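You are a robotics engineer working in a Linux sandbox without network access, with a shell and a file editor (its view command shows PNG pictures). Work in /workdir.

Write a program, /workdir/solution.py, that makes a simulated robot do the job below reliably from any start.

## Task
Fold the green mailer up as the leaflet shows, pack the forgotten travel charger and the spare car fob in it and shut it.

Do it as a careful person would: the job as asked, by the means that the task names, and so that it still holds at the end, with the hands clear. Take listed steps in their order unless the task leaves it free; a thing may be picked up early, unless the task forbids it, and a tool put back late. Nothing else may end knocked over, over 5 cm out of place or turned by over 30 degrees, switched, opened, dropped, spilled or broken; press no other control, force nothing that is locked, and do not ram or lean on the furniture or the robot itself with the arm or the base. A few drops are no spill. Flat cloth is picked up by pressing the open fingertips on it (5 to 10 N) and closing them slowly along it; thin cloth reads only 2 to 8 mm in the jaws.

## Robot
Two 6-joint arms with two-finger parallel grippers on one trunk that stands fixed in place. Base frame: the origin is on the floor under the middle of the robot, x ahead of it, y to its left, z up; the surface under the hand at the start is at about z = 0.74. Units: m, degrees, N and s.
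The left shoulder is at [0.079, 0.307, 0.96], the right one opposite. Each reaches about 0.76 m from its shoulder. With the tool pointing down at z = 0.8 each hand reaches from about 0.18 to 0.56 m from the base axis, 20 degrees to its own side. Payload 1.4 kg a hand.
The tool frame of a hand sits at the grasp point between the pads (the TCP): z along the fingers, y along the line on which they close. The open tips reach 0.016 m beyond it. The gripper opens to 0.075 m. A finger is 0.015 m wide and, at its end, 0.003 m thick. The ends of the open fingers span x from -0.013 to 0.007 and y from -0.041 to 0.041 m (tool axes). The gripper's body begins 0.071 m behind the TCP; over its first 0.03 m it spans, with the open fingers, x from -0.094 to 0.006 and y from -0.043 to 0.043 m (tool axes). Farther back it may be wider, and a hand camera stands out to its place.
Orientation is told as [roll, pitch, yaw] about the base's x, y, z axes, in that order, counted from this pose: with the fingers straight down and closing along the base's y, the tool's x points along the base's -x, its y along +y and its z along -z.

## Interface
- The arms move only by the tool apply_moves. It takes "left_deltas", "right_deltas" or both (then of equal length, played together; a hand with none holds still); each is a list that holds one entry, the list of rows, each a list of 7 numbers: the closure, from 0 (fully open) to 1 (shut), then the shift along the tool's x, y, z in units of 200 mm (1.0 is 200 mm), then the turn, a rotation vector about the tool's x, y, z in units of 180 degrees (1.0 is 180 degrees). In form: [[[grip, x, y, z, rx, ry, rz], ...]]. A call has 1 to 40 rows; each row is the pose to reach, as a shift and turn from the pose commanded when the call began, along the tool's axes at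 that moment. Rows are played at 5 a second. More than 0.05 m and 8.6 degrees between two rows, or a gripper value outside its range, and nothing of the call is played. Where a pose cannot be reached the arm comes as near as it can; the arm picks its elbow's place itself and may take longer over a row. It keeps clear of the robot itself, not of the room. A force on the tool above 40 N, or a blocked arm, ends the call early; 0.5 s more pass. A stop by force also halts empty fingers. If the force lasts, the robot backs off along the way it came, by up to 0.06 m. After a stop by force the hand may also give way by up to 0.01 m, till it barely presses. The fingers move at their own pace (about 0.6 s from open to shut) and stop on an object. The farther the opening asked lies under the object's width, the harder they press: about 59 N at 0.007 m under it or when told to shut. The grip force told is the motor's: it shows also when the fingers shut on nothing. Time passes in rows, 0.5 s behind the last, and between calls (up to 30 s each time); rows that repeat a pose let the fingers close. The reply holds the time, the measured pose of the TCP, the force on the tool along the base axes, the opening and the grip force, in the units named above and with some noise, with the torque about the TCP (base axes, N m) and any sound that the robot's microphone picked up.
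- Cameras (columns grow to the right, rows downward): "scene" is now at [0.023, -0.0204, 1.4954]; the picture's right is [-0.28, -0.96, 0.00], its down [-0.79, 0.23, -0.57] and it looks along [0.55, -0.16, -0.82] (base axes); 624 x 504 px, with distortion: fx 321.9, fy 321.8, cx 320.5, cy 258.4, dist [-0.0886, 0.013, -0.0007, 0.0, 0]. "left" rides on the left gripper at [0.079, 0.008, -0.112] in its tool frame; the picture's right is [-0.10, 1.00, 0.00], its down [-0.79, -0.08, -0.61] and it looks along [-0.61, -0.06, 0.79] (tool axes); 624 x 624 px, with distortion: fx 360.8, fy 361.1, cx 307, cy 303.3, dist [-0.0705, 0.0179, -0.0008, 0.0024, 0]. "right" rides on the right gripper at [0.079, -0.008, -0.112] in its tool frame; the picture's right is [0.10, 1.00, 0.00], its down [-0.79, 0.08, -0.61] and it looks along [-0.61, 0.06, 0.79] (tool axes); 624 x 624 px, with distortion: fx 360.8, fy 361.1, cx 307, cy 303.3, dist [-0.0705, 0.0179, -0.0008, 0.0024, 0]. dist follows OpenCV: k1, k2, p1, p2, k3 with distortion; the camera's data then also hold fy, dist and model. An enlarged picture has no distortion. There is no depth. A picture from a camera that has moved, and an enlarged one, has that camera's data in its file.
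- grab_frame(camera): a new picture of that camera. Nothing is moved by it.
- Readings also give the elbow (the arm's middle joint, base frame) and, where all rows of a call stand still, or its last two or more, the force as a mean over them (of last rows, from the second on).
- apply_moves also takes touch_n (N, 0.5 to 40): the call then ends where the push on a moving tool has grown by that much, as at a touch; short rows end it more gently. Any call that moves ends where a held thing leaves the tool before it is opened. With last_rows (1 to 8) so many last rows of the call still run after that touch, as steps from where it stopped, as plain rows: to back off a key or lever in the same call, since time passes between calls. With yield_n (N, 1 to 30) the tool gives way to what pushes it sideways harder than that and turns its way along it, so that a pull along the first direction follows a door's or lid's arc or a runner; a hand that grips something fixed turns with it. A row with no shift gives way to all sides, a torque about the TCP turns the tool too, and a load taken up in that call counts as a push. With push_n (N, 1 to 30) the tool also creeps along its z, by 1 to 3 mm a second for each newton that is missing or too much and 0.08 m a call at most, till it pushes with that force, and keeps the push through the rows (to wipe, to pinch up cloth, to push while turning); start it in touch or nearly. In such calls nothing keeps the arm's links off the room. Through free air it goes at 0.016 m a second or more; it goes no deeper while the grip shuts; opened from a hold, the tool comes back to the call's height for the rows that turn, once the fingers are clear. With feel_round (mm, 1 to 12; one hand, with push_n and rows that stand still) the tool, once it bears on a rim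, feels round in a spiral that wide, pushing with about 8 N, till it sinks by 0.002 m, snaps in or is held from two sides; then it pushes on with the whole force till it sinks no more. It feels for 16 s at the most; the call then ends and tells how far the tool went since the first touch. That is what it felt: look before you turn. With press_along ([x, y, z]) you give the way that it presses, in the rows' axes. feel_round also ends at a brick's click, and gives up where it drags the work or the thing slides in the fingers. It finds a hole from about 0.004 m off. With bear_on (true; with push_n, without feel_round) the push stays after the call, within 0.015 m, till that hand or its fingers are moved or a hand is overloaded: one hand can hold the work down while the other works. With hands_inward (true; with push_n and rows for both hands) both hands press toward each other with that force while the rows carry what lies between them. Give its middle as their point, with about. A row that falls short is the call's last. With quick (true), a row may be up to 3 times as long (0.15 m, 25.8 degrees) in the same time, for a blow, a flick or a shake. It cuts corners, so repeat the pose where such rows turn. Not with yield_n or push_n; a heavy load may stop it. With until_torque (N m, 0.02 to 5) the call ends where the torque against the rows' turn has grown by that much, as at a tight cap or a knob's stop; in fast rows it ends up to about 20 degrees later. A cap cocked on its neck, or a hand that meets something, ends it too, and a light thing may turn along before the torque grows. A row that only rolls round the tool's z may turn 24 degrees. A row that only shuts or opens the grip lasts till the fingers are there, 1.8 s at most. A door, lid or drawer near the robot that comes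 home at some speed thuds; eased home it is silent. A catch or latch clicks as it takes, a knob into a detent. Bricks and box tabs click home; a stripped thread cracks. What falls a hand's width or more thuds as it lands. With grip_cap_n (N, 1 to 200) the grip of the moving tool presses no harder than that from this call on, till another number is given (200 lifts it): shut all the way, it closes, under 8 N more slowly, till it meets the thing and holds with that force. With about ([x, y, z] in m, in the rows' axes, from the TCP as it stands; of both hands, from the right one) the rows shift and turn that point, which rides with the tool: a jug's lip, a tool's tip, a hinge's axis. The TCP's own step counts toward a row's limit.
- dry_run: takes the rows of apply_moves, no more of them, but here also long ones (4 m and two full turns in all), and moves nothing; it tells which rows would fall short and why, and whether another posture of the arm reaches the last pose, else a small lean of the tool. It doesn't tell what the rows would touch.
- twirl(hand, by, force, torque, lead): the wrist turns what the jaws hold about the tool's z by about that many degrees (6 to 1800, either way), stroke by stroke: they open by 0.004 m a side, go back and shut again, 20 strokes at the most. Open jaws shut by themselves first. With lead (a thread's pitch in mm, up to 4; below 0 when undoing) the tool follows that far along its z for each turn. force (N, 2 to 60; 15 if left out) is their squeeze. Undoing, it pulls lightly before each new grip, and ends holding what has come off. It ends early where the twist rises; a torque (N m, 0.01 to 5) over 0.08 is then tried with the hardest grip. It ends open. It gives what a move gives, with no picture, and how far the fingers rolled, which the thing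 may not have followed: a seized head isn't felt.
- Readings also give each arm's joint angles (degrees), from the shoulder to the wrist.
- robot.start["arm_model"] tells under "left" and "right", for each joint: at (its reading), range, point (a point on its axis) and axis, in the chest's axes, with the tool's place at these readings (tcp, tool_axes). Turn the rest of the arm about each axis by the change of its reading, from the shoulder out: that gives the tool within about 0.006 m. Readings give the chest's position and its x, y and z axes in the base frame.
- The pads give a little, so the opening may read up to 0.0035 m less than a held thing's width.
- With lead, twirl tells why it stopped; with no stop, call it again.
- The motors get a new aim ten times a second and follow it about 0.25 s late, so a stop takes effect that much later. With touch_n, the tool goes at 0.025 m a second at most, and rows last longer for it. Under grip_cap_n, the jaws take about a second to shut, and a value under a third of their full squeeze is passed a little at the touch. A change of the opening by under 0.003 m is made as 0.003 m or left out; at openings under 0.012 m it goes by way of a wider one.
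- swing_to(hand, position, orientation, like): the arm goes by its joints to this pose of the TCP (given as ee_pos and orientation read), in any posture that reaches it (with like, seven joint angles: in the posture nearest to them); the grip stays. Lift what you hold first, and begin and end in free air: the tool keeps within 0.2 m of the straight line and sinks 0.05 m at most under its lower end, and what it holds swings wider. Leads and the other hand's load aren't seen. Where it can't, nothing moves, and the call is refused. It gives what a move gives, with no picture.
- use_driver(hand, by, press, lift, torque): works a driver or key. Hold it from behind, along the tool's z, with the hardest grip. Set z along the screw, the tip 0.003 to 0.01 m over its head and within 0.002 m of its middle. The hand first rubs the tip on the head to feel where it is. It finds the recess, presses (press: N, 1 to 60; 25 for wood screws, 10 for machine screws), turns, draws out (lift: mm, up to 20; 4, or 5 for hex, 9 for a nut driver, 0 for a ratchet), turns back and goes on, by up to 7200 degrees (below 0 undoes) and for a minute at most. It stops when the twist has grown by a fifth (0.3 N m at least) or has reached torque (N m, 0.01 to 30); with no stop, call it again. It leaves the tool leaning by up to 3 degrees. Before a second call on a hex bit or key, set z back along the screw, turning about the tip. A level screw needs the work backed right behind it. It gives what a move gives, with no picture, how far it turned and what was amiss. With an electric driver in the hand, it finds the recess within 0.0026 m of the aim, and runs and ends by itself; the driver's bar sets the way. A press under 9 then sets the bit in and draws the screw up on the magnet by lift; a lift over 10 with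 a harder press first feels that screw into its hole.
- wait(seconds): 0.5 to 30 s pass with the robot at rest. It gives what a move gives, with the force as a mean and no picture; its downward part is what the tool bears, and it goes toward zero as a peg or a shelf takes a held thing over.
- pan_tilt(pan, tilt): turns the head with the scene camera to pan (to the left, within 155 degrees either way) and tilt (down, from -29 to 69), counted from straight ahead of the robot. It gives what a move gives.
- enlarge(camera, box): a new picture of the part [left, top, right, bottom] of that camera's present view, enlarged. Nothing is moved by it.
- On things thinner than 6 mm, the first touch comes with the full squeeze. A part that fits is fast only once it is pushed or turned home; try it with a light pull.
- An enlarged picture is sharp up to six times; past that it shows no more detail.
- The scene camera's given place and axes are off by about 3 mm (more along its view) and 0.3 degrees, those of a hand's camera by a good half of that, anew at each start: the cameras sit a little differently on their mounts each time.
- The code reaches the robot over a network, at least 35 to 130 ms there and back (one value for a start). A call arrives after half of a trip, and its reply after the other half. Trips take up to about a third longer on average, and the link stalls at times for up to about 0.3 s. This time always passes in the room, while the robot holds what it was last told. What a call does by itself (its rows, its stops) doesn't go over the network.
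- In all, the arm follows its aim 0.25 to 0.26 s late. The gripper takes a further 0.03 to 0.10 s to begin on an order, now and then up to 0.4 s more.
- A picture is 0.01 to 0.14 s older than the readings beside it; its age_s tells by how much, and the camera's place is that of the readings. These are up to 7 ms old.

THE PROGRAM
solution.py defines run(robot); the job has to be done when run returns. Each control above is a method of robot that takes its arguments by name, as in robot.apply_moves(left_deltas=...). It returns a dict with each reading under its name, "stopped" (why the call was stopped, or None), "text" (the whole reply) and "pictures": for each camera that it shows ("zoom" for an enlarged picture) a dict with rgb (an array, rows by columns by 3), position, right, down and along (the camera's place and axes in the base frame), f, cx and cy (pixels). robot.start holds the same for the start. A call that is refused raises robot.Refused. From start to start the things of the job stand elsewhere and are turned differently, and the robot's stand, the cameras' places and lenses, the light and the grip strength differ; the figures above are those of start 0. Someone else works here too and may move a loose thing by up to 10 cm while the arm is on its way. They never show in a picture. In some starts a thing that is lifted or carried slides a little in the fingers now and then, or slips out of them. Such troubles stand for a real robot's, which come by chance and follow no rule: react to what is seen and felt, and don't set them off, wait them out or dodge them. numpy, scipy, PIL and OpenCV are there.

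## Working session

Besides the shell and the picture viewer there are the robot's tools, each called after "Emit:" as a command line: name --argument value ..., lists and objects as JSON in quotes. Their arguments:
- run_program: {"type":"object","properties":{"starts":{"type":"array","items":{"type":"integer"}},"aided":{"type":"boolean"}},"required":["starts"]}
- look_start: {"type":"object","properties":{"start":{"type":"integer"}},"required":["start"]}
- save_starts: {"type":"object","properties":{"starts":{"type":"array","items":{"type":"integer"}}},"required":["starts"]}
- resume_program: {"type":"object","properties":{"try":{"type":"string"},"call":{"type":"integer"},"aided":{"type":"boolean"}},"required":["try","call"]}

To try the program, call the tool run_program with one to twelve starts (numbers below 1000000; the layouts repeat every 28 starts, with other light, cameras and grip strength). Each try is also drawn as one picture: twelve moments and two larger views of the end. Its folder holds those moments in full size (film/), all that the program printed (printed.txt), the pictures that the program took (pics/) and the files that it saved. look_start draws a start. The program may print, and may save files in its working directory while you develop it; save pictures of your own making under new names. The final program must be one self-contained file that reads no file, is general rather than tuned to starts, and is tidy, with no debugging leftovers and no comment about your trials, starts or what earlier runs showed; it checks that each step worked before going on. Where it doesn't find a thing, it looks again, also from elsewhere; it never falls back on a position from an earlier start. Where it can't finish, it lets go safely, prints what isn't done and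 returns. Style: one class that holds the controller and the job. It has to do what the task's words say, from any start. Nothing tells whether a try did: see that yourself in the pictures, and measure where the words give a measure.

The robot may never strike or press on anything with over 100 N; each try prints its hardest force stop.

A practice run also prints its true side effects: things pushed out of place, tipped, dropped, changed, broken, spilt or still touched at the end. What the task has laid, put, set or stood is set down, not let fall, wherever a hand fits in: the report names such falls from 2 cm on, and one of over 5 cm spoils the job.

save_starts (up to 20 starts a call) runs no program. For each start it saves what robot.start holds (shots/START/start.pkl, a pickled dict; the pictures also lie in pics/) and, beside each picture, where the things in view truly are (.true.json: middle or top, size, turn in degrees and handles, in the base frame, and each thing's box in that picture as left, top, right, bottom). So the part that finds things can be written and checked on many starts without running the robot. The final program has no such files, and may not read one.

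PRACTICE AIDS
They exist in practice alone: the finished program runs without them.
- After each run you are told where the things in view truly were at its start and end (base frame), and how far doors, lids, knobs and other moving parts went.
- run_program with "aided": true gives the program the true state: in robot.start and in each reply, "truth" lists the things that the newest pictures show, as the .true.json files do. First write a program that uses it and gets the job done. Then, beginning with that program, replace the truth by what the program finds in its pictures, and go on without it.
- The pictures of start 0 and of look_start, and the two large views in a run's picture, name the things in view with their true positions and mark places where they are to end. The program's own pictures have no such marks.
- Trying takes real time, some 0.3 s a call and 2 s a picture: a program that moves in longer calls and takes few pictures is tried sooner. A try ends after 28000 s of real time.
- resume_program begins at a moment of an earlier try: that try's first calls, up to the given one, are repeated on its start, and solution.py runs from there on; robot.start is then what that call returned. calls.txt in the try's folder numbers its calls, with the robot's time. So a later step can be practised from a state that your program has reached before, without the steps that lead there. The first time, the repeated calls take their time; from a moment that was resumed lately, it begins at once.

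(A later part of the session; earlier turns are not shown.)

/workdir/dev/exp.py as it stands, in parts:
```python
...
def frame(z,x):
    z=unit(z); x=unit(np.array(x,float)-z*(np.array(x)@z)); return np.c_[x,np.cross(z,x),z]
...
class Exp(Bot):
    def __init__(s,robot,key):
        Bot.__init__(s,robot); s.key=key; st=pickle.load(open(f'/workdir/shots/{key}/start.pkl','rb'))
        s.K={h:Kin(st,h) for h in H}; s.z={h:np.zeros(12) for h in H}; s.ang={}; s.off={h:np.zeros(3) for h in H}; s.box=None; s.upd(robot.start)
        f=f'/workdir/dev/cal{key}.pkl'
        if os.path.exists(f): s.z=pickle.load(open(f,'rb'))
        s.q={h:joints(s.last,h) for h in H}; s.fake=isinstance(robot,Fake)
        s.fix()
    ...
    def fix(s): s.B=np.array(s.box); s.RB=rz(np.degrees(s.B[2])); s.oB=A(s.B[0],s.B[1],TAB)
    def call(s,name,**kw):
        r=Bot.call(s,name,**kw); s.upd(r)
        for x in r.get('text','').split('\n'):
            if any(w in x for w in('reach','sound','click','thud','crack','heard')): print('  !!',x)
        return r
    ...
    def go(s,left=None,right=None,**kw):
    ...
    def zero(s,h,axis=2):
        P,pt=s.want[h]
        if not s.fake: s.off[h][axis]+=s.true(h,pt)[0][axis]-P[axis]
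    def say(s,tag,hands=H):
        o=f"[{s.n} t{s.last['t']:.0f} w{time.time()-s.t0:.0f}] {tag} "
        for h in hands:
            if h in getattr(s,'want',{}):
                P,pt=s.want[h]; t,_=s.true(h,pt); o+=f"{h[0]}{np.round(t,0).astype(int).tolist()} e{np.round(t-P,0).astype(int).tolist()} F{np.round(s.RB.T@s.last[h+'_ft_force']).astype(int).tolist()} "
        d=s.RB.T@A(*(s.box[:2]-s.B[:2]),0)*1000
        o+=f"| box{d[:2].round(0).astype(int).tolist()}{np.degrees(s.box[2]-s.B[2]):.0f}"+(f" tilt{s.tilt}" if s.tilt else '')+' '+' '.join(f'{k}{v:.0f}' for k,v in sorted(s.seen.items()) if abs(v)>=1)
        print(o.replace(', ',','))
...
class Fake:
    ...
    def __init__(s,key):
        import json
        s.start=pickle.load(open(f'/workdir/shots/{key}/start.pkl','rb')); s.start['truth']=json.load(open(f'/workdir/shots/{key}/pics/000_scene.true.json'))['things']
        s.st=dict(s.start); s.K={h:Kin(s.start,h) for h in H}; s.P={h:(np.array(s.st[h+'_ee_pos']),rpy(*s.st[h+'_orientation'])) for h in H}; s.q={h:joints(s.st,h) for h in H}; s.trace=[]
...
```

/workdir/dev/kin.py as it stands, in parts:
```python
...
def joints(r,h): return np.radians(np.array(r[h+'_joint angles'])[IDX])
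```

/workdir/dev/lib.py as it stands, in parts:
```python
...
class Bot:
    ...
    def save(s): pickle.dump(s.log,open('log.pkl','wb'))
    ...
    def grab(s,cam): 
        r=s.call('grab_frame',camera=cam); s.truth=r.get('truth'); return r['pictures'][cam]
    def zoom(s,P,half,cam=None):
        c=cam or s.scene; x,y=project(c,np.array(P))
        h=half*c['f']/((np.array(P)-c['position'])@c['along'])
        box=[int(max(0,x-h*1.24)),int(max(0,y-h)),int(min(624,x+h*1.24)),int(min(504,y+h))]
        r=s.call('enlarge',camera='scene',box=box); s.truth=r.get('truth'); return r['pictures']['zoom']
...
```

Emit:
run_program --starts '[4]' --aided true

```text
start 4: the program ran to its end; ended at 15 s after 12 calls; force stops 0; side effects: lp box is still touched; picture: runs/012_start4/film.png
truly, at the start (base frame, m): green mailer middle [0.38, -0.023, 0.741], turned -94.0 degrees; forgotten travel charger middle [0.517, 0.191, 0.75], turned -83.0 degrees; green mailer inside top [0.384, -0.023, 0.743], turned -94.0 degrees; spare car fob middle [0.415, -0.405, 0.748], turned -149.0 degrees; green mailer right inner wall middle [0.367, -0.226, 0.741], turned to 0.0 degrees (shut 90.0, open 0.0); green mailer right wall top middle [0.37, -0.19, 0.741], turned to 0.0 degrees (shut 90.0, open 0.0); green mailer right outer wall middle [0.372, -0.153, 0.741], turned to -0.0 degrees (shut 90.0, open 0.0); green mailer right front ear middle [0.283, -0.136, 0.741], turned to -0.0 degrees (shut 90.0, open 0.0); green mailer right back ear middle [0.462, -0.147, 0.741], turned to 0.0 degrees (shut 90.0, open 0.0); green mailer front wall middle [0.29, -0.017, 0.741], turned to 0.0 degrees (shut 90.0, open 0.0); green mailer right lid wing middle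 [0.553, -0.144, 0.741], turned to 0.0 degrees (shut 90.0, open 0.0); green mailer back wall middle [0.471, -0.029, 0.741], turned to -0.0 degrees (shut 90.0, open 0.0); green mailer left inner wall middle [0.393, 0.18, 0.741], turned to 0.0 degrees (shut 90.0, open 0.0); green mailer lid middle [0.56, -0.035, 0.741], turned to -0.0 degrees (shut 90.0, open 0.0); green mailer left wall top middle [0.391, 0.143, 0.741], turned to 0.0 degrees (shut 90.0, open 0.0); green mailer left front ear middle [0.298, 0.101, 0.741], turned to -0.0 degrees (shut 90.0, open 0.0)
truly, at the end (base frame, m): green mailer middle [0.381, -0.024, 0.742], turned -93.0 degrees; forgotten travel charger middle [0.517, 0.191, 0.75], turned -83.0 degrees; green mailer inside top [0.385, -0.024, 0.743], turned -93.0 degrees; spare car fob middle [0.415, -0.405, 0.748], turned -149.0 degrees; green mailer left back ear middle [0.477, 0.09, 0.742], turned to 0.0 degrees (shut 90.0, open 0.0); green mailer left outer wall middle [0.388, 0.106, 0.742], turned to 0.0 degrees (shut 90.0, open 0.0); green mailer right front ear middle [0.285, -0.138, 0.742], turned to 0.0 degrees (shut 90.0, open 0.0); green mailer front wall middle [0.291, -0.019, 0.742], turned to 0.5 degrees (shut 90.0, open 0.0); green mailer left wall top middle [0.39, 0.143, 0.742], turned to -0.0 degrees (shut 90.0, open 0.0); green mailer back wall middle [0.472, -0.029, 0.741], turned to 0.0 degrees (shut 90.0, open 0.0); green mailer left inner wall middle [0.392, 0.179, 0.742], turned to -0.0 degrees (shut 90.0, open 0.0); green mailer right outer wall middle [0.374, -0.154, 0.742], turned to -0.0 degrees (shut 90.0, open 0.0); green mailer left lid wing middle [0.567, 0.077, 0.741], turned to 0.0 degrees (shut 90.0, open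 0.0); green mailer left front ear middle [0.298, 0.099, 0.742], turned to 0.0 degrees (shut 90.0, open 0.0); green mailer right wall top middle [0.372, -0.19, 0.742], turned to -0.0 degrees (shut 90.0, open 0.0); green mailer lid middle [0.561, -0.033, 0.742], turned to -0.0 degrees (shut 90.0, open 0.0)
truly, parts that move: green mailer right inner wall turns from 90 (shut) to 0 (open) degrees: 0 at the start, 0 to 0 on the way, 0 at the end; green mailer right wall top turns from 90 (shut) to 0 (open) degrees: 0 at the start, 0 to 0 on the way, -0 at the end; green mailer right outer wall turns from 90 (shut) to 0 (open) degrees: -0 at the start, -0 to -0 on the way, -0 at the end; green mailer right front ear turns from 90 (shut) to 0 (open) degrees: -0 at the start, -0 to -0 on the way, 0 at the end; green mailer right back ear turns from 90 (shut) to 0 (open) degrees: 0 at the start, 0 to 0 on the way, 0 at the end; green mailer front wall turns from 90 (shut) to 0 (open) degrees: 0 at the start, 0 to 0.5 on the way, 0.5 at the end; green mailer right lid wing turns from 90 (shut) to 0 (open) degrees: 0 at the start, 0 to 0 on the way, 0 at the end; green mailer back wall turns from 90 (shut) to 0 (open) degrees: -0 at the start, -0 to -0 on the way, 0 at the end
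[5 t8 w13] down l[-82,45,-4] e[-2,0,-7] F[-1,2,14] r[75,-134,2] e[0,-1,1] F[2,-1,4] | box[0,0]0 
[6 t9 w15] slide r[75,-123,1] e[0,-3,0] F[1,-1,1] | box[1,1]1 
[7 t10 w18] push r[74,-123,1] e[-1,4,0] F[0,-2,2] | box[1,1]1 
[8 t11 w21] lift r[70,-115,15] e[-5,12,1] F[-1,1,-1] | box[1,1]1 
[9 t12 w24] lift r[70,-114,26] e[-5,10,0] F[0,-1,-1] | box[1,1]1 
[10 t12 w27] lift r[71,-108,41] e[-4,9,-1] F[-2,1,-2] | box[1,1]1 
[11 t14 w29] under r[73,-93,35] e[-2,6,1] F[2,-1,1] | box[1,1]1 
[12 t15 w34] bent60 r[76,-88,42] e[1,-2,-2] F[-1,-1,-1] | box[1,1]1
```

```bash
cd /workdir; cat > solution.py <<'E'
import sys; sys.path.insert(0,'/workdir/dev')
from exp import *
def run(robot):
    b=Exp(robot,4)
    try:
        b.call('pan_tilt',pan=0,tilt=60); b.scene=b.grab('scene')
        Rl=frame((0.8,0,-1),(0,-1,0))
        t=np.radians(12); Rr=frame((-np.sin(t),0,-np.cos(t)),(0,-1,0)); R=lambda *P,F=None:(P,Rr,1,None,F)
        b.go(left=[((-30,0,40),Rl,1)],right=[R(245,0,40)]); b.scene=b.grab('scene')
        b.go(left=[((-30,0,3),Rl,1),((-30,0,3),Rl,1,None,(0,0,-16))],right=[R(243,0,1),R(243,0,1,F=(0,0,-2))],v=.06); b.say('down'); b.zero('right')
        b.go(right=[R(243,0,1,F=(0,0,-.8)),R(230,0,1,F=(-.8,0,-.8)),R(236,0,1,F=(-6,0,-.5))],v=.06); b.say('push',['right'])
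        for u,w,F in [(233,20,(-6,0,0)),(225,44,(-5,0,-1)),(212,62,(-5,0,-1.5)),(198,76,(-4,0,-2)),(180,86,(-4,0,-2))]:
            b.go(right=[R(u,0,w,F=F)],v=.06); b.say('lift',['right'])
        b.zoom(b.oB+b.RB@A(.15,0,0.03),.12)
        b.go(right=[R(205,0,85),R(260,0,70)],v=.06); b.say('off',['right'])
        b.call('wait',seconds=3); b.say('wait',['right'])
        t=np.radians(40); Rr=frame((-np.sin(t),0,-np.cos(t)),(0,-1,0))
        b.go(right=[R(250,0,4),R(215,0,4)],v=.08); b.say('under',['right'])
        for u,w in [(160,20),(140,35),(120,45),(100,52),(85,52)]:
            b.go(right=[R(u,0,w)],v=.08); b.say('bend',['right'])
            b.go(right=[R(u+45,0,max(5,w-30))],v=.08); b.say('   back',['right'])
        b.zoom(b.oB+b.RB@A(.1,0,0.05),.14)
    finally: b.save()
if __name__=='__main__':
    os.chdir('/tmp'); run(Fake(4))
E
python3 solution.py | grep -E "IK|!!"
```

```text
(no output)
```

Emit:
run_program --starts '[4]' --aided true

```text
start 4: the program ran to its end; ended at 38 s after 26 calls; force stops 1, the hardest at 40 N; side effects: lp box is still touched; picture: runs/013_start4/film.png
truly, at the start (base frame, m): green mailer middle [0.38, -0.023, 0.741], turned -94.0 degrees; forgotten travel charger middle [0.517, 0.191, 0.75], turned -83.0 degrees; green mailer inside top [0.384, -0.023, 0.743], turned -94.0 degrees; spare car fob middle [0.415, -0.405, 0.748], turned -149.0 degrees; green mailer right inner wall middle [0.367, -0.226, 0.741], turned to 0.0 degrees (shut 90.0, open 0.0); green mailer right wall top middle [0.37, -0.19, 0.741], turned to 0.0 degrees (shut 90.0, open 0.0); green mailer right outer wall middle [0.372, -0.153, 0.741], turned to -0.0 degrees (shut 90.0, open 0.0); green mailer right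 front ear middle [0.283, -0.136, 0.741], turned to -0.0 degrees (shut 90.0, open 0.0); green mailer right back ear middle [0.462, -0.147, 0.741], turned to 0.0 degrees (shut 90.0, open 0.0); green mailer front wall middle [0.29, -0.017, 0.741], turned to 0.0 degrees (shut 90.0, open 0.0); green mailer right lid wing middle [0.553, -0.144, 0.741], turned to 0.0 degrees (shut 90.0, open 0.0); green mailer back wall middle [0.471, -0.029, 0.741], turned to -0.0 degrees (shut 90.0, open 0.0); green mailer left inner wall middle [0.393, 0.18, 0.741], turned to 0.0 degrees (shut 90.0, open 0.0); green mailer lid middle [0.56, -0.035, 0.741], turned to -0.0 degrees (shut 90.0, open 0.0); green mailer left wall top middle [0.391, 0.143, 0.741], turned to 0.0 degrees (shut 90.0, open 0.0); green mailer left front ear middle [0.298, 0.101, 0.741], turned to -0.0 degrees (shut 90.0, open 0.0)
truly, at the end (base frame, m): green mailer middle [0.382, 0.015, 0.741], turned -92.0 degrees; forgotten travel charger middle [0.517, 0.191, 0.75], turned -83.0 degrees; green mailer inside top [0.386, 0.015, 0.743], turned -92.0 degrees; spare car fob middle [0.415, -0.405, 0.748], turned -149.0 degrees; green mailer right wall top middle [0.376, -0.152, 0.742], turned to -0.0 degrees (shut 90.0, open 0.0); green mailer right inner wall middle [0.375, -0.188, 0.742], turned to -0.0 degrees (shut 90.0, open 0.0); green mailer right outer wall middle [0.377, -0.115, 0.742], turned to 0.0 degrees (shut 90.0, open 0.0); green mailer front wall middle [0.291, 0.018, 0.742], turned to 0.3 degrees (shut 90.0, open 0.0); green mailer back wall middle [0.473, 0.012, 0.742], turned to 0.0 degrees (shut 90.0, open 0.0); green mailer left outer wall middle [0.386, 0.145, 0.742], turned to 0.2 degrees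 (shut 90.0, open 0.0); green mailer right front ear middle [0.288, -0.1, 0.742], turned to 0.0 degrees (shut 90.0, open 0.0); green mailer right back ear middle [0.467, -0.106, 0.742], turned to 0.1 degrees (shut 90.0, open 0.0); green mailer left front ear middle [0.296, 0.137, 0.742], turned to 0.3 degrees (shut 90.0, open 0.0); green mailer left back ear middle [0.475, 0.131, 0.742], turned to 0.3 degrees (shut 90.0, open 0.0); green mailer left wall top middle [0.388, 0.182, 0.742], turned to 0.0 degrees (shut 90.0, open 0.0); green mailer left inner wall middle [0.389, 0.218, 0.742], turned to 0.0 degrees (shut 90.0, open 0.0)
truly, parts that move: green mailer right inner wall turns from 90 (shut) to 0 (open) degrees: 0 at the start, 0 to 3.3 on the way, -0 at the end; green mailer right wall top turns from 90 (shut) to 0 (open) degrees: 0 at the start, 0 to 3.5 on the way, -0 at the end; green mailer right outer wall turns from 90 (shut) to 0 (open) degrees: -0 at the start, -0 to 3.8 on the way, 0 at the end; green mailer right front ear turns from 90 (shut) to 0 (open) degrees: -0 at the start, -0 to 0.1 on the way, 0 at the end; green mailer right back ear turns from 90 (shut) to 0 (open) degrees: 0 at the start, 0 to 0.1 on the way, 0.1 at the end; green mailer front wall turns from 90 (shut) to 0 (open) degrees: 0 at the start, 0 to 0.3 on the way, 0.3 at the end; green mailer right lid wing turns from 90 (shut) to 0 (open) degrees: 0 at the start, 0 to 0 on the way, 0 at the end; green mailer back wall turns from 90 (shut) to 0 (open) degrees: -0 at the start, -0 to 0.1 on the way, 0 at the end
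[5 t8 w18] down l[-30,-2,-4] e[0,-2,-7] F[-1,2,16] r[245,0,1] e[2,0,0] F[1,-1,2] | box[0,0]0 
[6 t10 w24] push r[232,1,2] e[-4,1,1] F[4,0,0] | box[0,0]0 
[7 t11 w27] lift r[230,0,18] e[-3,0,-2] F[5,-1,0] | box[0,0]0 RI3 RO4 RT4
[8 t12 w32] lift r[208,-1,44] e[-17,-1,0] F[0,3,-1] | box[0,0]0 
[9 t13 w34] lift r[195,1,62] e[-17,1,0] F[1,3,-1] | box[0,0]0 
[10 t14 w36] lift r[184,-1,75] e[-14,-1,-1] F[1,0,0] | box[0,0]0 
[11 t15 w39] lift r[166,0,85] e[-14,0,-1] F[0,-3,0] | box[0,0]0 
[13 t18 w46] off r[259,0,72] e[-1,0,2] F[0,-1,0] | box[0,0]0 
[14 t21 w56] wait r[259,0,71] e[-1,0,1] F[-1,0,0] | box[0,0]0 
[15 t23 w62] under r[230,3,3] e[15,3,-1] F[8,-1,6] | box[0,0]0 
[16 t25 w68] bend r[209,14,3] e[49,14,-17] F[14,2,0] | box[-20,0]1 
[17 t26 w71]    back r[211,8,3] e[6,8,-2] F[1,0,2] | box[-21,0]1 
[18 t28 w76] bend r[199,15,8] e[59,15,-27] F[13,1,-1] | box[-29,-1]2 RI2 RT2
[19 t29 w81]    back r[201,14,3] e[16,14,-2] F[3,-1,3] | box[-29,-1]2 
  STOP stopped in row 5 (left hand): the force on the tool passed its limit at 40 N (the readings are from after the stop); the commanded pose is now the measured one
[20 t31 w87] bend r[205,12,4] e[85,12,-41] F[1,-1,0] | box[-38,-1]2 
[21 t32 w90]    back r[157,2,20] e[-8,2,5] F[0,-2,0] | box[-38,-1]2 
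[22 t34 w93] bend r[95,2,60] e[-5,2,8] F[1,-2,0] | box[-38,-1]2 
[23 t35 w96]    back r[138,4,29] e[-7,4,7] F[0,-1,1] | box[-38,-1]2 
[24 t36 w101] bend r[79,-1,59] e[-6,-1,7] F[0,0,0] | box[-38,-1]2 
[25 t38 w105]    back r[124,2,30] e[-6,2,8] F[0,1,0] | box[-38,-1]2
```

```bash
cd /workdir; python3 - <<'E'
s=open('solution.py').read()
s=s.replace("R=lambda *P,F=None:(P,Rr,1,None,F)","R=lambda *P,F=None:(P,Rr,0,(0,-.0375,TIP),F)").replace("R(236,0,1,F=(-6,0,-.5))","R(232,0,1,F=(-6,0,-.5))").replace("R(230,0,1,F","R(227,0,1,F")
s=s.replace("[(233,20,(-6,0,0)),(225,44,(-5,0,-1)),(212,62,(-5,0,-1.5)),(198,76,(-4,0,-2)),(180,86,(-4,0,-2))]","[(229,20,(-6,0,0)),(221,44,(-5,0,-1)),(208,62,(-5,0,-1.5)),(194,76,(-4,0,-2)),(176,86,(-4,0,-2))]")
s=s.replace("        t=np.radians(40)","        if not b.fake and b.ang['RI']+b.ang['RT']<4: return\n        t=np.radians(40)").replace("R=lambda *P,F=None:(P,Rr,0","R=lambda *P,F=None:(P,Rr,0")
s=s.replace("(0,-1,0))\n        b.go(right=[R(250,0,4)","(0,-1,0)); R=lambda *P,F=None:(P,Rr,1,None,F)\n        b.go(right=[R(250,0,4)")
s=s.replace("(-30,0,","(-60,0,")
open('solution.py','w').write(s)
E
python3 solution.py | grep -E "IK|!!"
```

```text
(no output)
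```

Emit:
run_program --starts '[4]' --aided true

```text
start 4: the program ran to its end; ended at 38 s after 26 calls; force stops 0; side effects: lp box is still touched; lp box right inner is still touched; picture: runs/014_start4/film.png
truly, at the start (base frame, m): green mailer middle [0.38, -0.023, 0.741], turned -94.0 degrees; forgotten travel charger middle [0.517, 0.191, 0.75], turned -83.0 degrees; green mailer inside top [0.384, -0.023, 0.743], turned -94.0 degrees; spare car fob middle [0.415, -0.405, 0.748], turned -149.0 degrees; green mailer right inner wall middle [0.367, -0.226, 0.741], turned to 0.0 degrees (shut 90.0, open 0.0); green mailer right wall top middle [0.37, -0.19, 0.741], turned to 0.0 degrees (shut 90.0, open 0.0); green mailer right outer wall middle [0.372, -0.153, 0.741], turned to -0.0 degrees (shut 90.0, open 0.0); green mailer right front ear middle [0.283, -0.136, 0.741], turned to -0.0 degrees (shut 90.0, open 0.0); green mailer right back ear middle [0.462, -0.147, 0.741], turned to 0.0 degrees (shut 90.0, open 0.0); green mailer front wall middle [0.29, -0.017, 0.741], turned to 0.0 degrees (shut 90.0, open 0.0); green mailer right lid wing middle [0.553, -0.144, 0.741], turned to 0.0 degrees (shut 90.0, open 0.0); green mailer back wall middle [0.471, -0.029, 0.741], turned to -0.0 degrees (shut 90.0, open 0.0); green mailer left inner wall middle [0.393, 0.18, 0.741], turned to 0.0 degrees (shut 90.0, open 0.0); green mailer lid middle [0.56, -0.035, 0.741], turned to -0.0 degrees (shut 90.0, open 0.0); green mailer left wall top middle [0.391, 0.143, 0.741], turned to 0.0 degrees (shut 90.0, open 0.0); green mailer left front ear middle [0.298, 0.101, 0.741], turned to -0.0 degrees (shut 90.0, open 0.0)
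truly, at the end (base frame, m): green mailer middle [0.384, 0.008, 0.741], turned -90.0 degrees; forgotten travel charger middle [0.517, 0.191, 0.75], turned -83.0 degrees; green mailer inside top [0.388, 0.008, 0.743], turned -90.0 degrees; spare car fob middle [0.415, -0.405, 0.748], turned -149.0 degrees; green mailer right wall top middle [0.384, -0.147, 0.781], turned to 19.7 degrees (shut 90.0, open 0.0); green mailer right inner wall middle [0.384, -0.166, 0.811], turned to 5.6 degrees (shut 90.0, open 0.0); green mailer right outer wall middle [0.384, -0.117, 0.76], turned to 32.8 degrees (shut 90.0, open 0.0); green mailer left outer wall middle [0.383, 0.138, 0.742], turned to 0.0 degrees (shut 90.0, open 0.0); green mailer left wall top middle [0.383, 0.175, 0.742], turned to -0.1 degrees (shut 90.0, open 0.0); green mailer right front ear middle [0.294, -0.111, 0.742], turned to 0.0 degrees (shut 90.0, open 0.0); green mailer left front ear middle [0.294, 0.126, 0.742], turned to 0.2 degrees (shut 90.0, open 0.0); green mailer left back ear middle [0.473, 0.127, 0.742], turned to 0.2 degrees (shut 90.0, open 0.0); green mailer front wall middle [0.293, 0.007, 0.742], turned to 0.3 degrees (shut 90.0, open 0.0); green mailer back wall middle [0.475, 0.008, 0.742], turned to 0.0 degrees (shut 90.0, open 0.0); green mailer right back ear middle [0.474, -0.11, 0.742], turned to 0.0 degrees (shut 90.0, open 0.0); green mailer left inner wall middle [0.383, 0.211, 0.742], turned to 0.0 degrees (shut 90.0, open 0.0)
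truly, parts that move: green mailer right inner wall turns from 90 (shut) to 0 (open) degrees: 0 at the start, 0 to 16.7 on the way, 5.6 at the end; green mailer right wall top turns from 90 (shut) to 0 (open) degrees: 0 at the start, 0 to 29.2 on the way, 19.7 at the end; green mailer right outer wall turns from 90 (shut) to 0 (open) degrees: -0 at the start, -0.1 to 63.5 on the way, 32.8 at the end; green mailer right front ear turns from 90 (shut) to 0 (open) degrees: -0 at the start, -0 to -0 on the way, 0 at the end; green mailer right back ear turns from 90 (shut) to 0 (open) degrees: 0 at the start, 0 to 0 on the way, 0 at the end; green mailer front wall turns from 90 (shut) to 0 (open) degrees: 0 at the start, 0 to 0.3 on the way, 0.3 at the end; green mailer right lid wing turns from 90 (shut) to 0 (open) degrees: 0 at the start, 0 to 0 on the way, 0 at the end; green mailer back wall turns from 90 (shut) to 0 (open) degrees: -0 at the start, -0 to -0 on the way, 0 at the end
[5 t8 w14] down l[-62,-2,-4] e[-2,-2,-7] F[-1,2,14] r[244,0,1] e[1,0,0] F[1,-1,2] | box[0,0]0 
[6 t10 w20] push r[230,-1,1] e[-2,-1,0] F[6,0,1] | box[0,0]0 
[7 t11 w24] lift r[229,0,18] e[0,0,-2] F[6,-3,1] | box[0,0]0 RI4 RO3 RT4
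[8 t12 w28] lift r[222,0,42] e[1,0,-2] F[5,0,1] | box[0,0]0 RI12 RO6 RT12
[9 t12 w30] lift r[208,-1,60] e[0,-1,-2] F[3,1,1] | box[0,0]0 RI17 RO6 RT26
[10 t14 w33] lift r[180,2,74] e[-14,2,-2] F[0,1,-1] | box[0,0]0 RT7
[11 t14 w36] lift r[161,2,84] e[-15,2,-2] F[0,-1,0] | box[0,0]0 RT7
[13 t17 w43] off r[259,0,71] e[-1,0,1] F[-1,0,-1] | box[0,0]0 RT7
[14 t20 w52] wait r[259,0,71] e[-1,0,1] F[0,0,0] | box[0,0]0 RT7
[15 t23 w58] under r[226,4,3] e[11,4,-1] F[7,0,4] | box[0,0]0 RT7
[16 t24 w65] bend r[208,12,3] e[48,12,-17] F[15,2,2] | box[-17,1]2 RI1 RT7
[17 t25 w69]    back r[210,8,3] e[5,8,-2] F[0,0,1] | box[-17,1]2 RI1 RT7
[18 t27 w75] bend r[197,13,17] e[57,13,-18] F[19,0,5] | box[-24,1]3 RI7 RT14
[19 t28 w79]    back r[202,13,3] e[17,13,-2] F[4,0,2] | box[-24,1]3 RI2 RT7
[20 t30 w84] bend r[184,17,29] e[64,17,-16] F[21,1,10] | box[-31,2]4 RI14 RT20
[21 t32 w89]    back r[168,2,13] e[3,2,-2] F[1,-2,1] | box[-31,2]4 RI10 RO8 RT22
[22 t33 w93] bend r[120,0,47] e[20,0,-5] F[8,0,4] | box[-31,2]4 RI6 RO37 RT29
[23 t34 w98]    back r[146,3,23] e[1,3,1] F[1,0,1] | box[-31,2]4 RI8 RO23 RT24
[24 t36 w104] bend r[90,-3,49] e[5,-3,-3] F[2,0,0] | box[-31,2]4 RI2 RO64 RT13
[25 t37 w107]    back r[131,1,24] e[1,1,2] F[0,0,1] | box[-31,2]4 RI6 RO33 RT20
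```

```bash
cd /workdir
python3 - <<'E'
s=open('/workdir/dev/exp.py').read()
s=s.replace("def __init__(s,robot,key):","def __init__(s,robot,key,resume=None):").replace("        s.fix()\n    def upd","""        s.fix()
        if resume:
            import glob
            l=[l for l in pickle.load(open(glob.glob(f'/workdir/runs/{resume[0]}*/log.pkl')[0],'rb')) if l['n']==resume[1]][0]
            s.cmd=l['cmd']; s.n=resume[1]; s.last=l['state']; s.upd(l['r']); s.fix(); s.q={h:joints(s.last,h) for h in H}
            if s.fake: robot.st=dict(l['state']); robot.P={h:tuple(s.cmd[h][:2]) for h in H}; robot.q=dict(s.q)
    def upd""")
open('/workdir/dev/exp.py','w').write(s)
E
tail -3 runs/014_start4/calls.txt
cat > solution.py <<'E'
import sys; sys.path.insert(0,'/workdir/dev')
from exp import *
def run(robot):
    b=Exp(robot,4,('014',25))
    try:
        b.scene=b.grab('scene')
        t=np.radians(50); Rr=frame((-np.sin(t),0,-np.cos(t)),(0,-1,0)); R=lambda *P,F=None:(P,Rr,1,None,F)
        def at(a,r=50): a=np.radians(a); return R(96+r*np.cos(a)+3*np.sin(a),0,1.5+r*np.sin(a)-3*np.cos(a))
        cur=40
        for a in (70,90,110,130):
            b.go(right=[at(x) for x in np.linspace(cur,a,5)],v=.08); b.say('bent%d'%a,['right'])
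            if a==110: b.zoom(b.oB+b.RB@A(.05,0,0.05),.16)
            cur=max(a-55,20)
            b.go(right=[at(x) for x in np.linspace(a,cur,6)],v=.08); b.say('   back',['right'])
        b.call('wait',seconds=10); b.say('wait',['right'])
        b.zoom(b.oB+b.RB@A(.05,0,0.05),.16)
    finally: b.save()
if __name__=='__main__':
    os.chdir('/tmp'); run(Fake(4))
E
python3 solution.py | grep -E "IK|!!"
```

```text
24 36.0 s apply_moves
25 37.4 s apply_moves
26 37.5 s enlarge
```

Emit:
resume_program --try "014_start4" --call 25 --aided true

```text
start 4: the program ran to its end; ended at 64 s after 12 calls; force stops 0; side effects: lp box is still touched; lp box right side is still touched; picture: runs/015_start4/film.png
truly, at the start (base frame, m): green mailer middle [0.38, -0.023, 0.741], turned -94.0 degrees; forgotten travel charger middle [0.517, 0.191, 0.75], turned -83.0 degrees; green mailer inside top [0.384, -0.023, 0.743], turned -94.0 degrees; spare car fob middle [0.415, -0.405, 0.748], turned -149.0 degrees; green mailer right inner wall middle [0.367, -0.226, 0.741], turned to 0.0 degrees (shut 90.0, open 0.0); green mailer right wall top middle [0.37, -0.19, 0.741], turned to 0.0 degrees (shut 90.0, open 0.0); green mailer right outer wall middle [0.372, -0.153, 0.741], turned to -0.0 degrees (shut 90.0, open 0.0); green mailer right front ear middle [0.283, -0.136, 0.741], turned to -0.0 degrees (shut 90.0, open 0.0); green mailer right back ear middle [0.462, -0.147, 0.741], turned to 0.0 degrees (shut 90.0, open 0.0); green mailer front wall middle [0.29, -0.017, 0.741], turned to 0.0 degrees (shut 90.0, open 0.0); green mailer right lid wing middle [0.553, -0.144, 0.741], turned to 0.0 degrees (shut 90.0, open 0.0); green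 mailer back wall middle [0.471, -0.029, 0.741], turned to -0.0 degrees (shut 90.0, open 0.0); green mailer left inner wall middle [0.393, 0.18, 0.741], turned to 0.0 degrees (shut 90.0, open 0.0); green mailer lid middle [0.56, -0.035, 0.741], turned to -0.0 degrees (shut 90.0, open 0.0); green mailer left wall top middle [0.391, 0.143, 0.741], turned to 0.0 degrees (shut 90.0, open 0.0); green mailer left front ear middle [0.298, 0.101, 0.741], turned to -0.0 degrees (shut 90.0, open 0.0)
truly, at the end (base frame, m): green mailer middle [0.385, 0.007, 0.741], turned -89.0 degrees; forgotten travel charger middle [0.517, 0.191, 0.75], turned -83.0 degrees; green mailer inside top [0.389, 0.007, 0.743], turned -89.0 degrees; spare car fob middle [0.415, -0.405, 0.748], turned -149.0 degrees; green mailer right wall top middle [0.387, -0.111, 0.809], turned to 8.3 degrees (shut 90.0, open 0.0); green mailer right outer wall middle [0.386, -0.1, 0.774], turned to 72.1 degrees (shut 90.0, open 0.0); green mailer right inner wall middle [0.387, -0.115, 0.845], turned to 3.3 degrees (shut 90.0, open 0.0); green mailer left outer wall middle [0.382, 0.137, 0.742], turned to 0.0 degrees (shut 90.0, open 0.0); green mailer left wall top middle [0.382, 0.173, 0.742], turned to -0.1 degrees (shut 90.0, open 0.0); green mailer left front ear middle [0.293, 0.124, 0.742], turned to 0.2 degrees (shut 90.0, open 0.0); green mailer right front ear middle [0.297, -0.114, 0.742], turned to 0.0 degrees (shut 90.0, open 0.0); green mailer left back ear middle [0.472, 0.127, 0.742], turned to 0.2 degrees (shut 90.0, open 0.0); green mailer right back ear middle [0.476, -0.11, 0.742], turned to 0.0 degrees (shut 90.0, open 0.0); green mailer front wall middle [0.294, 0.005, 0.742], turned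 to 0.3 degrees (shut 90.0, open 0.0); green mailer back wall middle [0.476, 0.008, 0.742], turned to 0.0 degrees (shut 90.0, open 0.0); green mailer left inner wall middle [0.381, 0.21, 0.742], turned to -0.0 degrees (shut 90.0, open 0.0)
truly, parts that move: green mailer right inner wall turns from 90 (shut) to 0 (open) degrees: 0 at the start, -1.3 to 16.7 on the way, 3.3 at the end; green mailer right wall top turns from 90 (shut) to 0 (open) degrees: 0 at the start, 0 to 29.2 on the way, 8.3 at the end; green mailer right outer wall turns from 90 (shut) to 0 (open) degrees: -0 at the start, -0.1 to 123.7 on the way, 72.1 at the end; green mailer right front ear turns from 90 (shut) to 0 (open) degrees: -0 at the start, -0 to -0 on the way, 0 at the end; green mailer right back ear turns from 90 (shut) to 0 (open) degrees: 0 at the start, 0 to 0 on the way, 0 at the end; green mailer front wall turns from 90 (shut) to 0 (open) degrees: 0 at the start, 0 to 0.3 on the way, 0.3 at the end; green mailer right lid wing turns from 90 (shut) to 0 (open) degrees: 0 at the start, 0 to 0 on the way, 0 at the end; green mailer back wall turns from 90 (shut) to 0 (open) degrees: -0 at the start, -0 to -0 on the way, 0 at the end
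[27 t39 w8] bent70 r[125,-6,50] e[9,-6,2] F[6,-3,5] | box[1,1]1 RI-1 RO58 RT4
[28 t41 w13]    back r[150,-5,21] e[6,-5,5] F[6,-3,4] | box[1,1]1 RI10 RO24 RT28
[29 t43 w18] bent90 r[103,-2,53] e[4,-2,1] F[2,-1,0] | box[1,1]1 RI2 RO83 RT4
[30 t44 w24]    back r[139,-1,28] e[0,-1,0] F[0,-3,1] | box[1,1]1 RI3 RO48 RT8
[31 t47 w31] bent110 r[86,0,47] e[4,0,-3] F[2,-2,0] | box[1,1]1 RI3 RO104 RT9
[33 t49 w39]    back r[128,1,41] e[1,1,0] F[0,-2,1] | box[1,1]1 RI3 RO54 RT8
[34 t51 w47] bent130 r[70,2,43] e[4,2,2] F[2,-1,1] | box[1,1]1 RI3 RO124 RT8
[35 t53 w52]    back r[113,0,47] e[1,0,-2] F[-1,-1,0] | box[1,1]1 RI3 RO72 RT8
[36 t64 w82] wait r[113,0,47] e[1,0,-2] F[0,-1,0] | box[1,1]1 RI3 RO72 RT8
```

```bash
cd /workdir; tail -3 runs/015_start4/calls.txt; 
cat > solution.py <<'E'
import sys; sys.path.insert(0,'/workdir/dev')
from exp import *
def run(robot):
    b=Exp(robot,4,('015',35))
    try:
        b.scene=b.grab('scene')
        t=np.radians(50); Rr=frame((-np.sin(t),0,-np.cos(t)),(0,-1,0)); R=lambda *P,F=None:(P,Rr,1,None,F)
        def at(a,r=50): a=np.radians(a); return R(96+r*np.cos(a)+3*np.sin(a),0,1.5+r*np.sin(a)-3*np.cos(a))
        for a in (60,45,30):
            b.go(right=[at(a,45)],v=.08); b.say('   back',['right'])
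        b.call('wait',seconds=8); b.say('wait',['right'])
        Rl=frame((0.2,0,-1),(0,-1,0))
        b.go(left=[((-40,0,30),frame((0.8,0,-1),(0,-1,0)),1),((-88,0,30),frame((0.8,0,-1),(0,-1,0)),1),((-88,0,3),frame((0.8,0,-1),(0,-1,0)),1),((-88,0,3),frame((0.8,0,-1),(0,-1,0)),1,None,(0,0,-12))])
        Rr=frame((-.3,0,-1),(0,-1,0))
        cur=30
        for a in (150,172):
            b.go(right=[at(x,45) for x in np.linspace(cur,a,7)],v=.08); b.say('bent%d'%a,['right'])
            b.zoom(b.oB+b.RB@A(.0,0,0.05),.16)
            b.call('wait',seconds=4); b.say('wait',['right'])
            b.go(right=[at(x,45) for x in np.linspace(a,40,7)],v=.08); b.say('   back',['right']); cur=40
        b.call('wait',seconds=10); b.say('wait',['right'])
        b.zoom(b.oB+b.RB@A(.05,0,0.05),.16)
    finally: b.save()
if __name__=='__main__':
    os.chdir('/tmp'); run(Fake(4))
E
python3 solution.py | grep -E "IK|!!"
```

```text
35 52.9 s apply_moves
36 63.5 s wait
37 63.6 s enlarge
```

Emit:
resume_program --try "015_start4" --call 35 --aided true

```text
start 4: the program ran to its end; ended at 98 s after 16 calls; force stops 0; side effects: lp box is still touched; picture: runs/016_start4/film.png
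truly, at the start (base frame, m): green mailer middle [0.38, -0.023, 0.741], turned -94.0 degrees; forgotten travel charger middle [0.517, 0.191, 0.75], turned -83.0 degrees; green mailer inside top [0.384, -0.023, 0.743], turned -94.0 degrees; spare car fob middle [0.415, -0.405, 0.748], turned -149.0 degrees; green mailer right inner wall middle [0.367, -0.226, 0.741], turned to 0.0 degrees (shut 90.0, open 0.0); green mailer right wall top middle [0.37, -0.19, 0.741], turned to 0.0 degrees (shut 90.0, open 0.0); green mailer right outer wall middle [0.372, -0.153, 0.741], turned to -0.0 degrees (shut 90.0, open 0.0); green mailer right front ear middle [0.283, -0.136, 0.741], turned to -0.0 degrees (shut 90.0, open 0.0); green mailer right back ear middle [0.462, -0.147, 0.741], turned to 0.0 degrees (shut 90.0, open 0.0); green mailer front wall middle [0.29, -0.017, 0.741], turned to 0.0 degrees (shut 90.0, open 0.0); green mailer right lid wing middle [0.553, -0.144, 0.741], turned to 0.0 degrees (shut 90.0, open 0.0); green mailer back wall middle [0.471, -0.029, 0.741], turned to -0.0 degrees (shut 90.0, open 0.0); green mailer left inner wall middle [0.393, 0.18, 0.741], turned to 0.0 degrees (shut 90.0, open 0.0); green mailer lid middle [0.56, -0.035, 0.741], turned to -0.0 degrees (shut 90.0, open 0.0); green mailer left wall top middle [0.391, 0.143, 0.741], turned to 0.0 degrees (shut 90.0, open 0.0); green mailer left front ear middle [0.298, 0.101, 0.741], turned to -0.0 degrees (shut 90.0, open 0.0)
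truly, at the end (base frame, m): green mailer middle [0.382, 0.004, 0.741], turned -89.0 degrees; forgotten travel charger middle [0.517, 0.191, 0.75], turned -83.0 degrees; green mailer inside top [0.386, 0.004, 0.743], turned -89.0 degrees; spare car fob middle [0.415, -0.405, 0.748], turned -149.0 degrees; green mailer left outer wall middle [0.379, 0.134, 0.742], turned to 0.4 degrees (shut 90.0, open 0.0); green mailer right outer wall middle [0.385, -0.096, 0.775], turned to 83.4 degrees (shut 90.0, open 0.0); green mailer right wall top middle [0.385, -0.1, 0.812], turned to 8.7 degrees (shut 90.0, open 0.0); green mailer left wall top middle [0.378, 0.171, 0.742], turned to -0.0 degrees (shut 90.0, open 0.0); green mailer right inner wall middle [0.385, -0.097, 0.848], turned to 3.4 degrees (shut 90.0, open 0.0); green mailer left back ear middle [0.469, 0.125, 0.742], turned to 0.3 degrees (shut 90.0, open 0.0); green mailer left front ear middle [0.29, 0.12, 0.742], turned to 0.3 degrees (shut 90.0, open 0.0); green mailer right back ear middle [0.475, -0.112, 0.742], turned to 0.0 degrees (shut 90.0, open 0.0); green mailer left inner wall middle [0.377, 0.207, 0.742], turned to 0.0 degrees (shut 90.0, open 0.0); green mailer right front ear middle [0.296, -0.117, 0.742], turned to 0.0 degrees (shut 90.0, open 0.0); green mailer front wall middle [0.292, 0.002, 0.742], turned to 0.0 degrees (shut 90.0, open 0.0); green mailer back wall middle [0.473, 0.006, 0.741], turned to 0.0 degrees (shut 90.0, open 0.0)
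truly, parts that move: green mailer right inner wall turns from 90 (shut) to 0 (open) degrees: 0 at the start, -1.3 to 9.9 on the way, 3.4 at the end; green mailer right wall top turns from 90 (shut) to 0 (open) degrees: 0 at the start, 0 to 28.1 on the way, 8.7 at the end; green mailer right outer wall turns from 90 (shut) to 0 (open) degrees: -0 at the start, -0 to 141.2 on the way, 83.4 at the end; green mailer right front ear turns from 90 (shut) to 0 (open) degrees: -0 at the start, -0 to -0 on the way, 0 at the end; green mailer right back ear turns from 90 (shut) to 0 (open) degrees: 0 at the start, 0 to 0 on the way, 0 at the end; green mailer front wall turns from 90 (shut) to 0 (open) degrees: 0 at the start, 0 to 0.3 on the way, 0 at the end; green mailer right lid wing turns from 90 (shut) to 0 (open) degrees: 0 at the start, 0 to 0 on the way, 0 at the end; green mailer back wall turns from 90 (shut) to 0 (open) degrees: -0 at the start, -0 to -0 on the way, 0 at the end
[37 t54 w4]    back r[120,1,40] e[-1,1,1] F[0,-1,0] | box[0,0]0 RI3 RO60 RT8
[38 t55 w6]    back r[129,0,32] e[-1,0,0] F[0,-3,1] | box[0,0]0 RI3 RO60 RT8
[39 t55 w8]    back r[136,0,23] e[-1,0,1] F[-1,0,1] | box[0,0]0 RI3 RO60 RT8
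[40 t64 w27] wait r[136,0,23] e[-1,0,1] F[-1,0,1] | box[0,0]0 RI3 RO60 RT8
[42 t69 w44] bent150 r[68,-1,31] e[10,-1,5] F[3,-2,3] | box[3,-3]0 RI4 RO139 RT9
[44 t74 w57] wait r[68,-1,31] e[10,-1,5] F[2,0,2] | box[3,-3]0 RI4 RO139 RT9
[45 t76 w63]    back r[133,1,30] e[1,1,2] F[0,0,1] | box[3,-3]0 RI4 RO80 RT9
[46 t79 w73] bent172 r[67,-1,30] e[15,-1,19] F[5,-1,10] | box[3,-3]0 RI4 RO141 RT9
[48 t84 w86] wait r[66,-1,30] e[15,-1,19] F[6,-2,10] | box[3,-3]0 RI4 RO141 RT9
[49 t87 w96]    back r[132,1,30] e[0,1,2] F[-1,0,0] | box[3,-3]0 RI3 RO83 RT9
[50 t97 w120] wait r[132,0,29] e[0,0,1] F[-1,1,0] | box[3,-3]0 RI3 RO83 RT9
```

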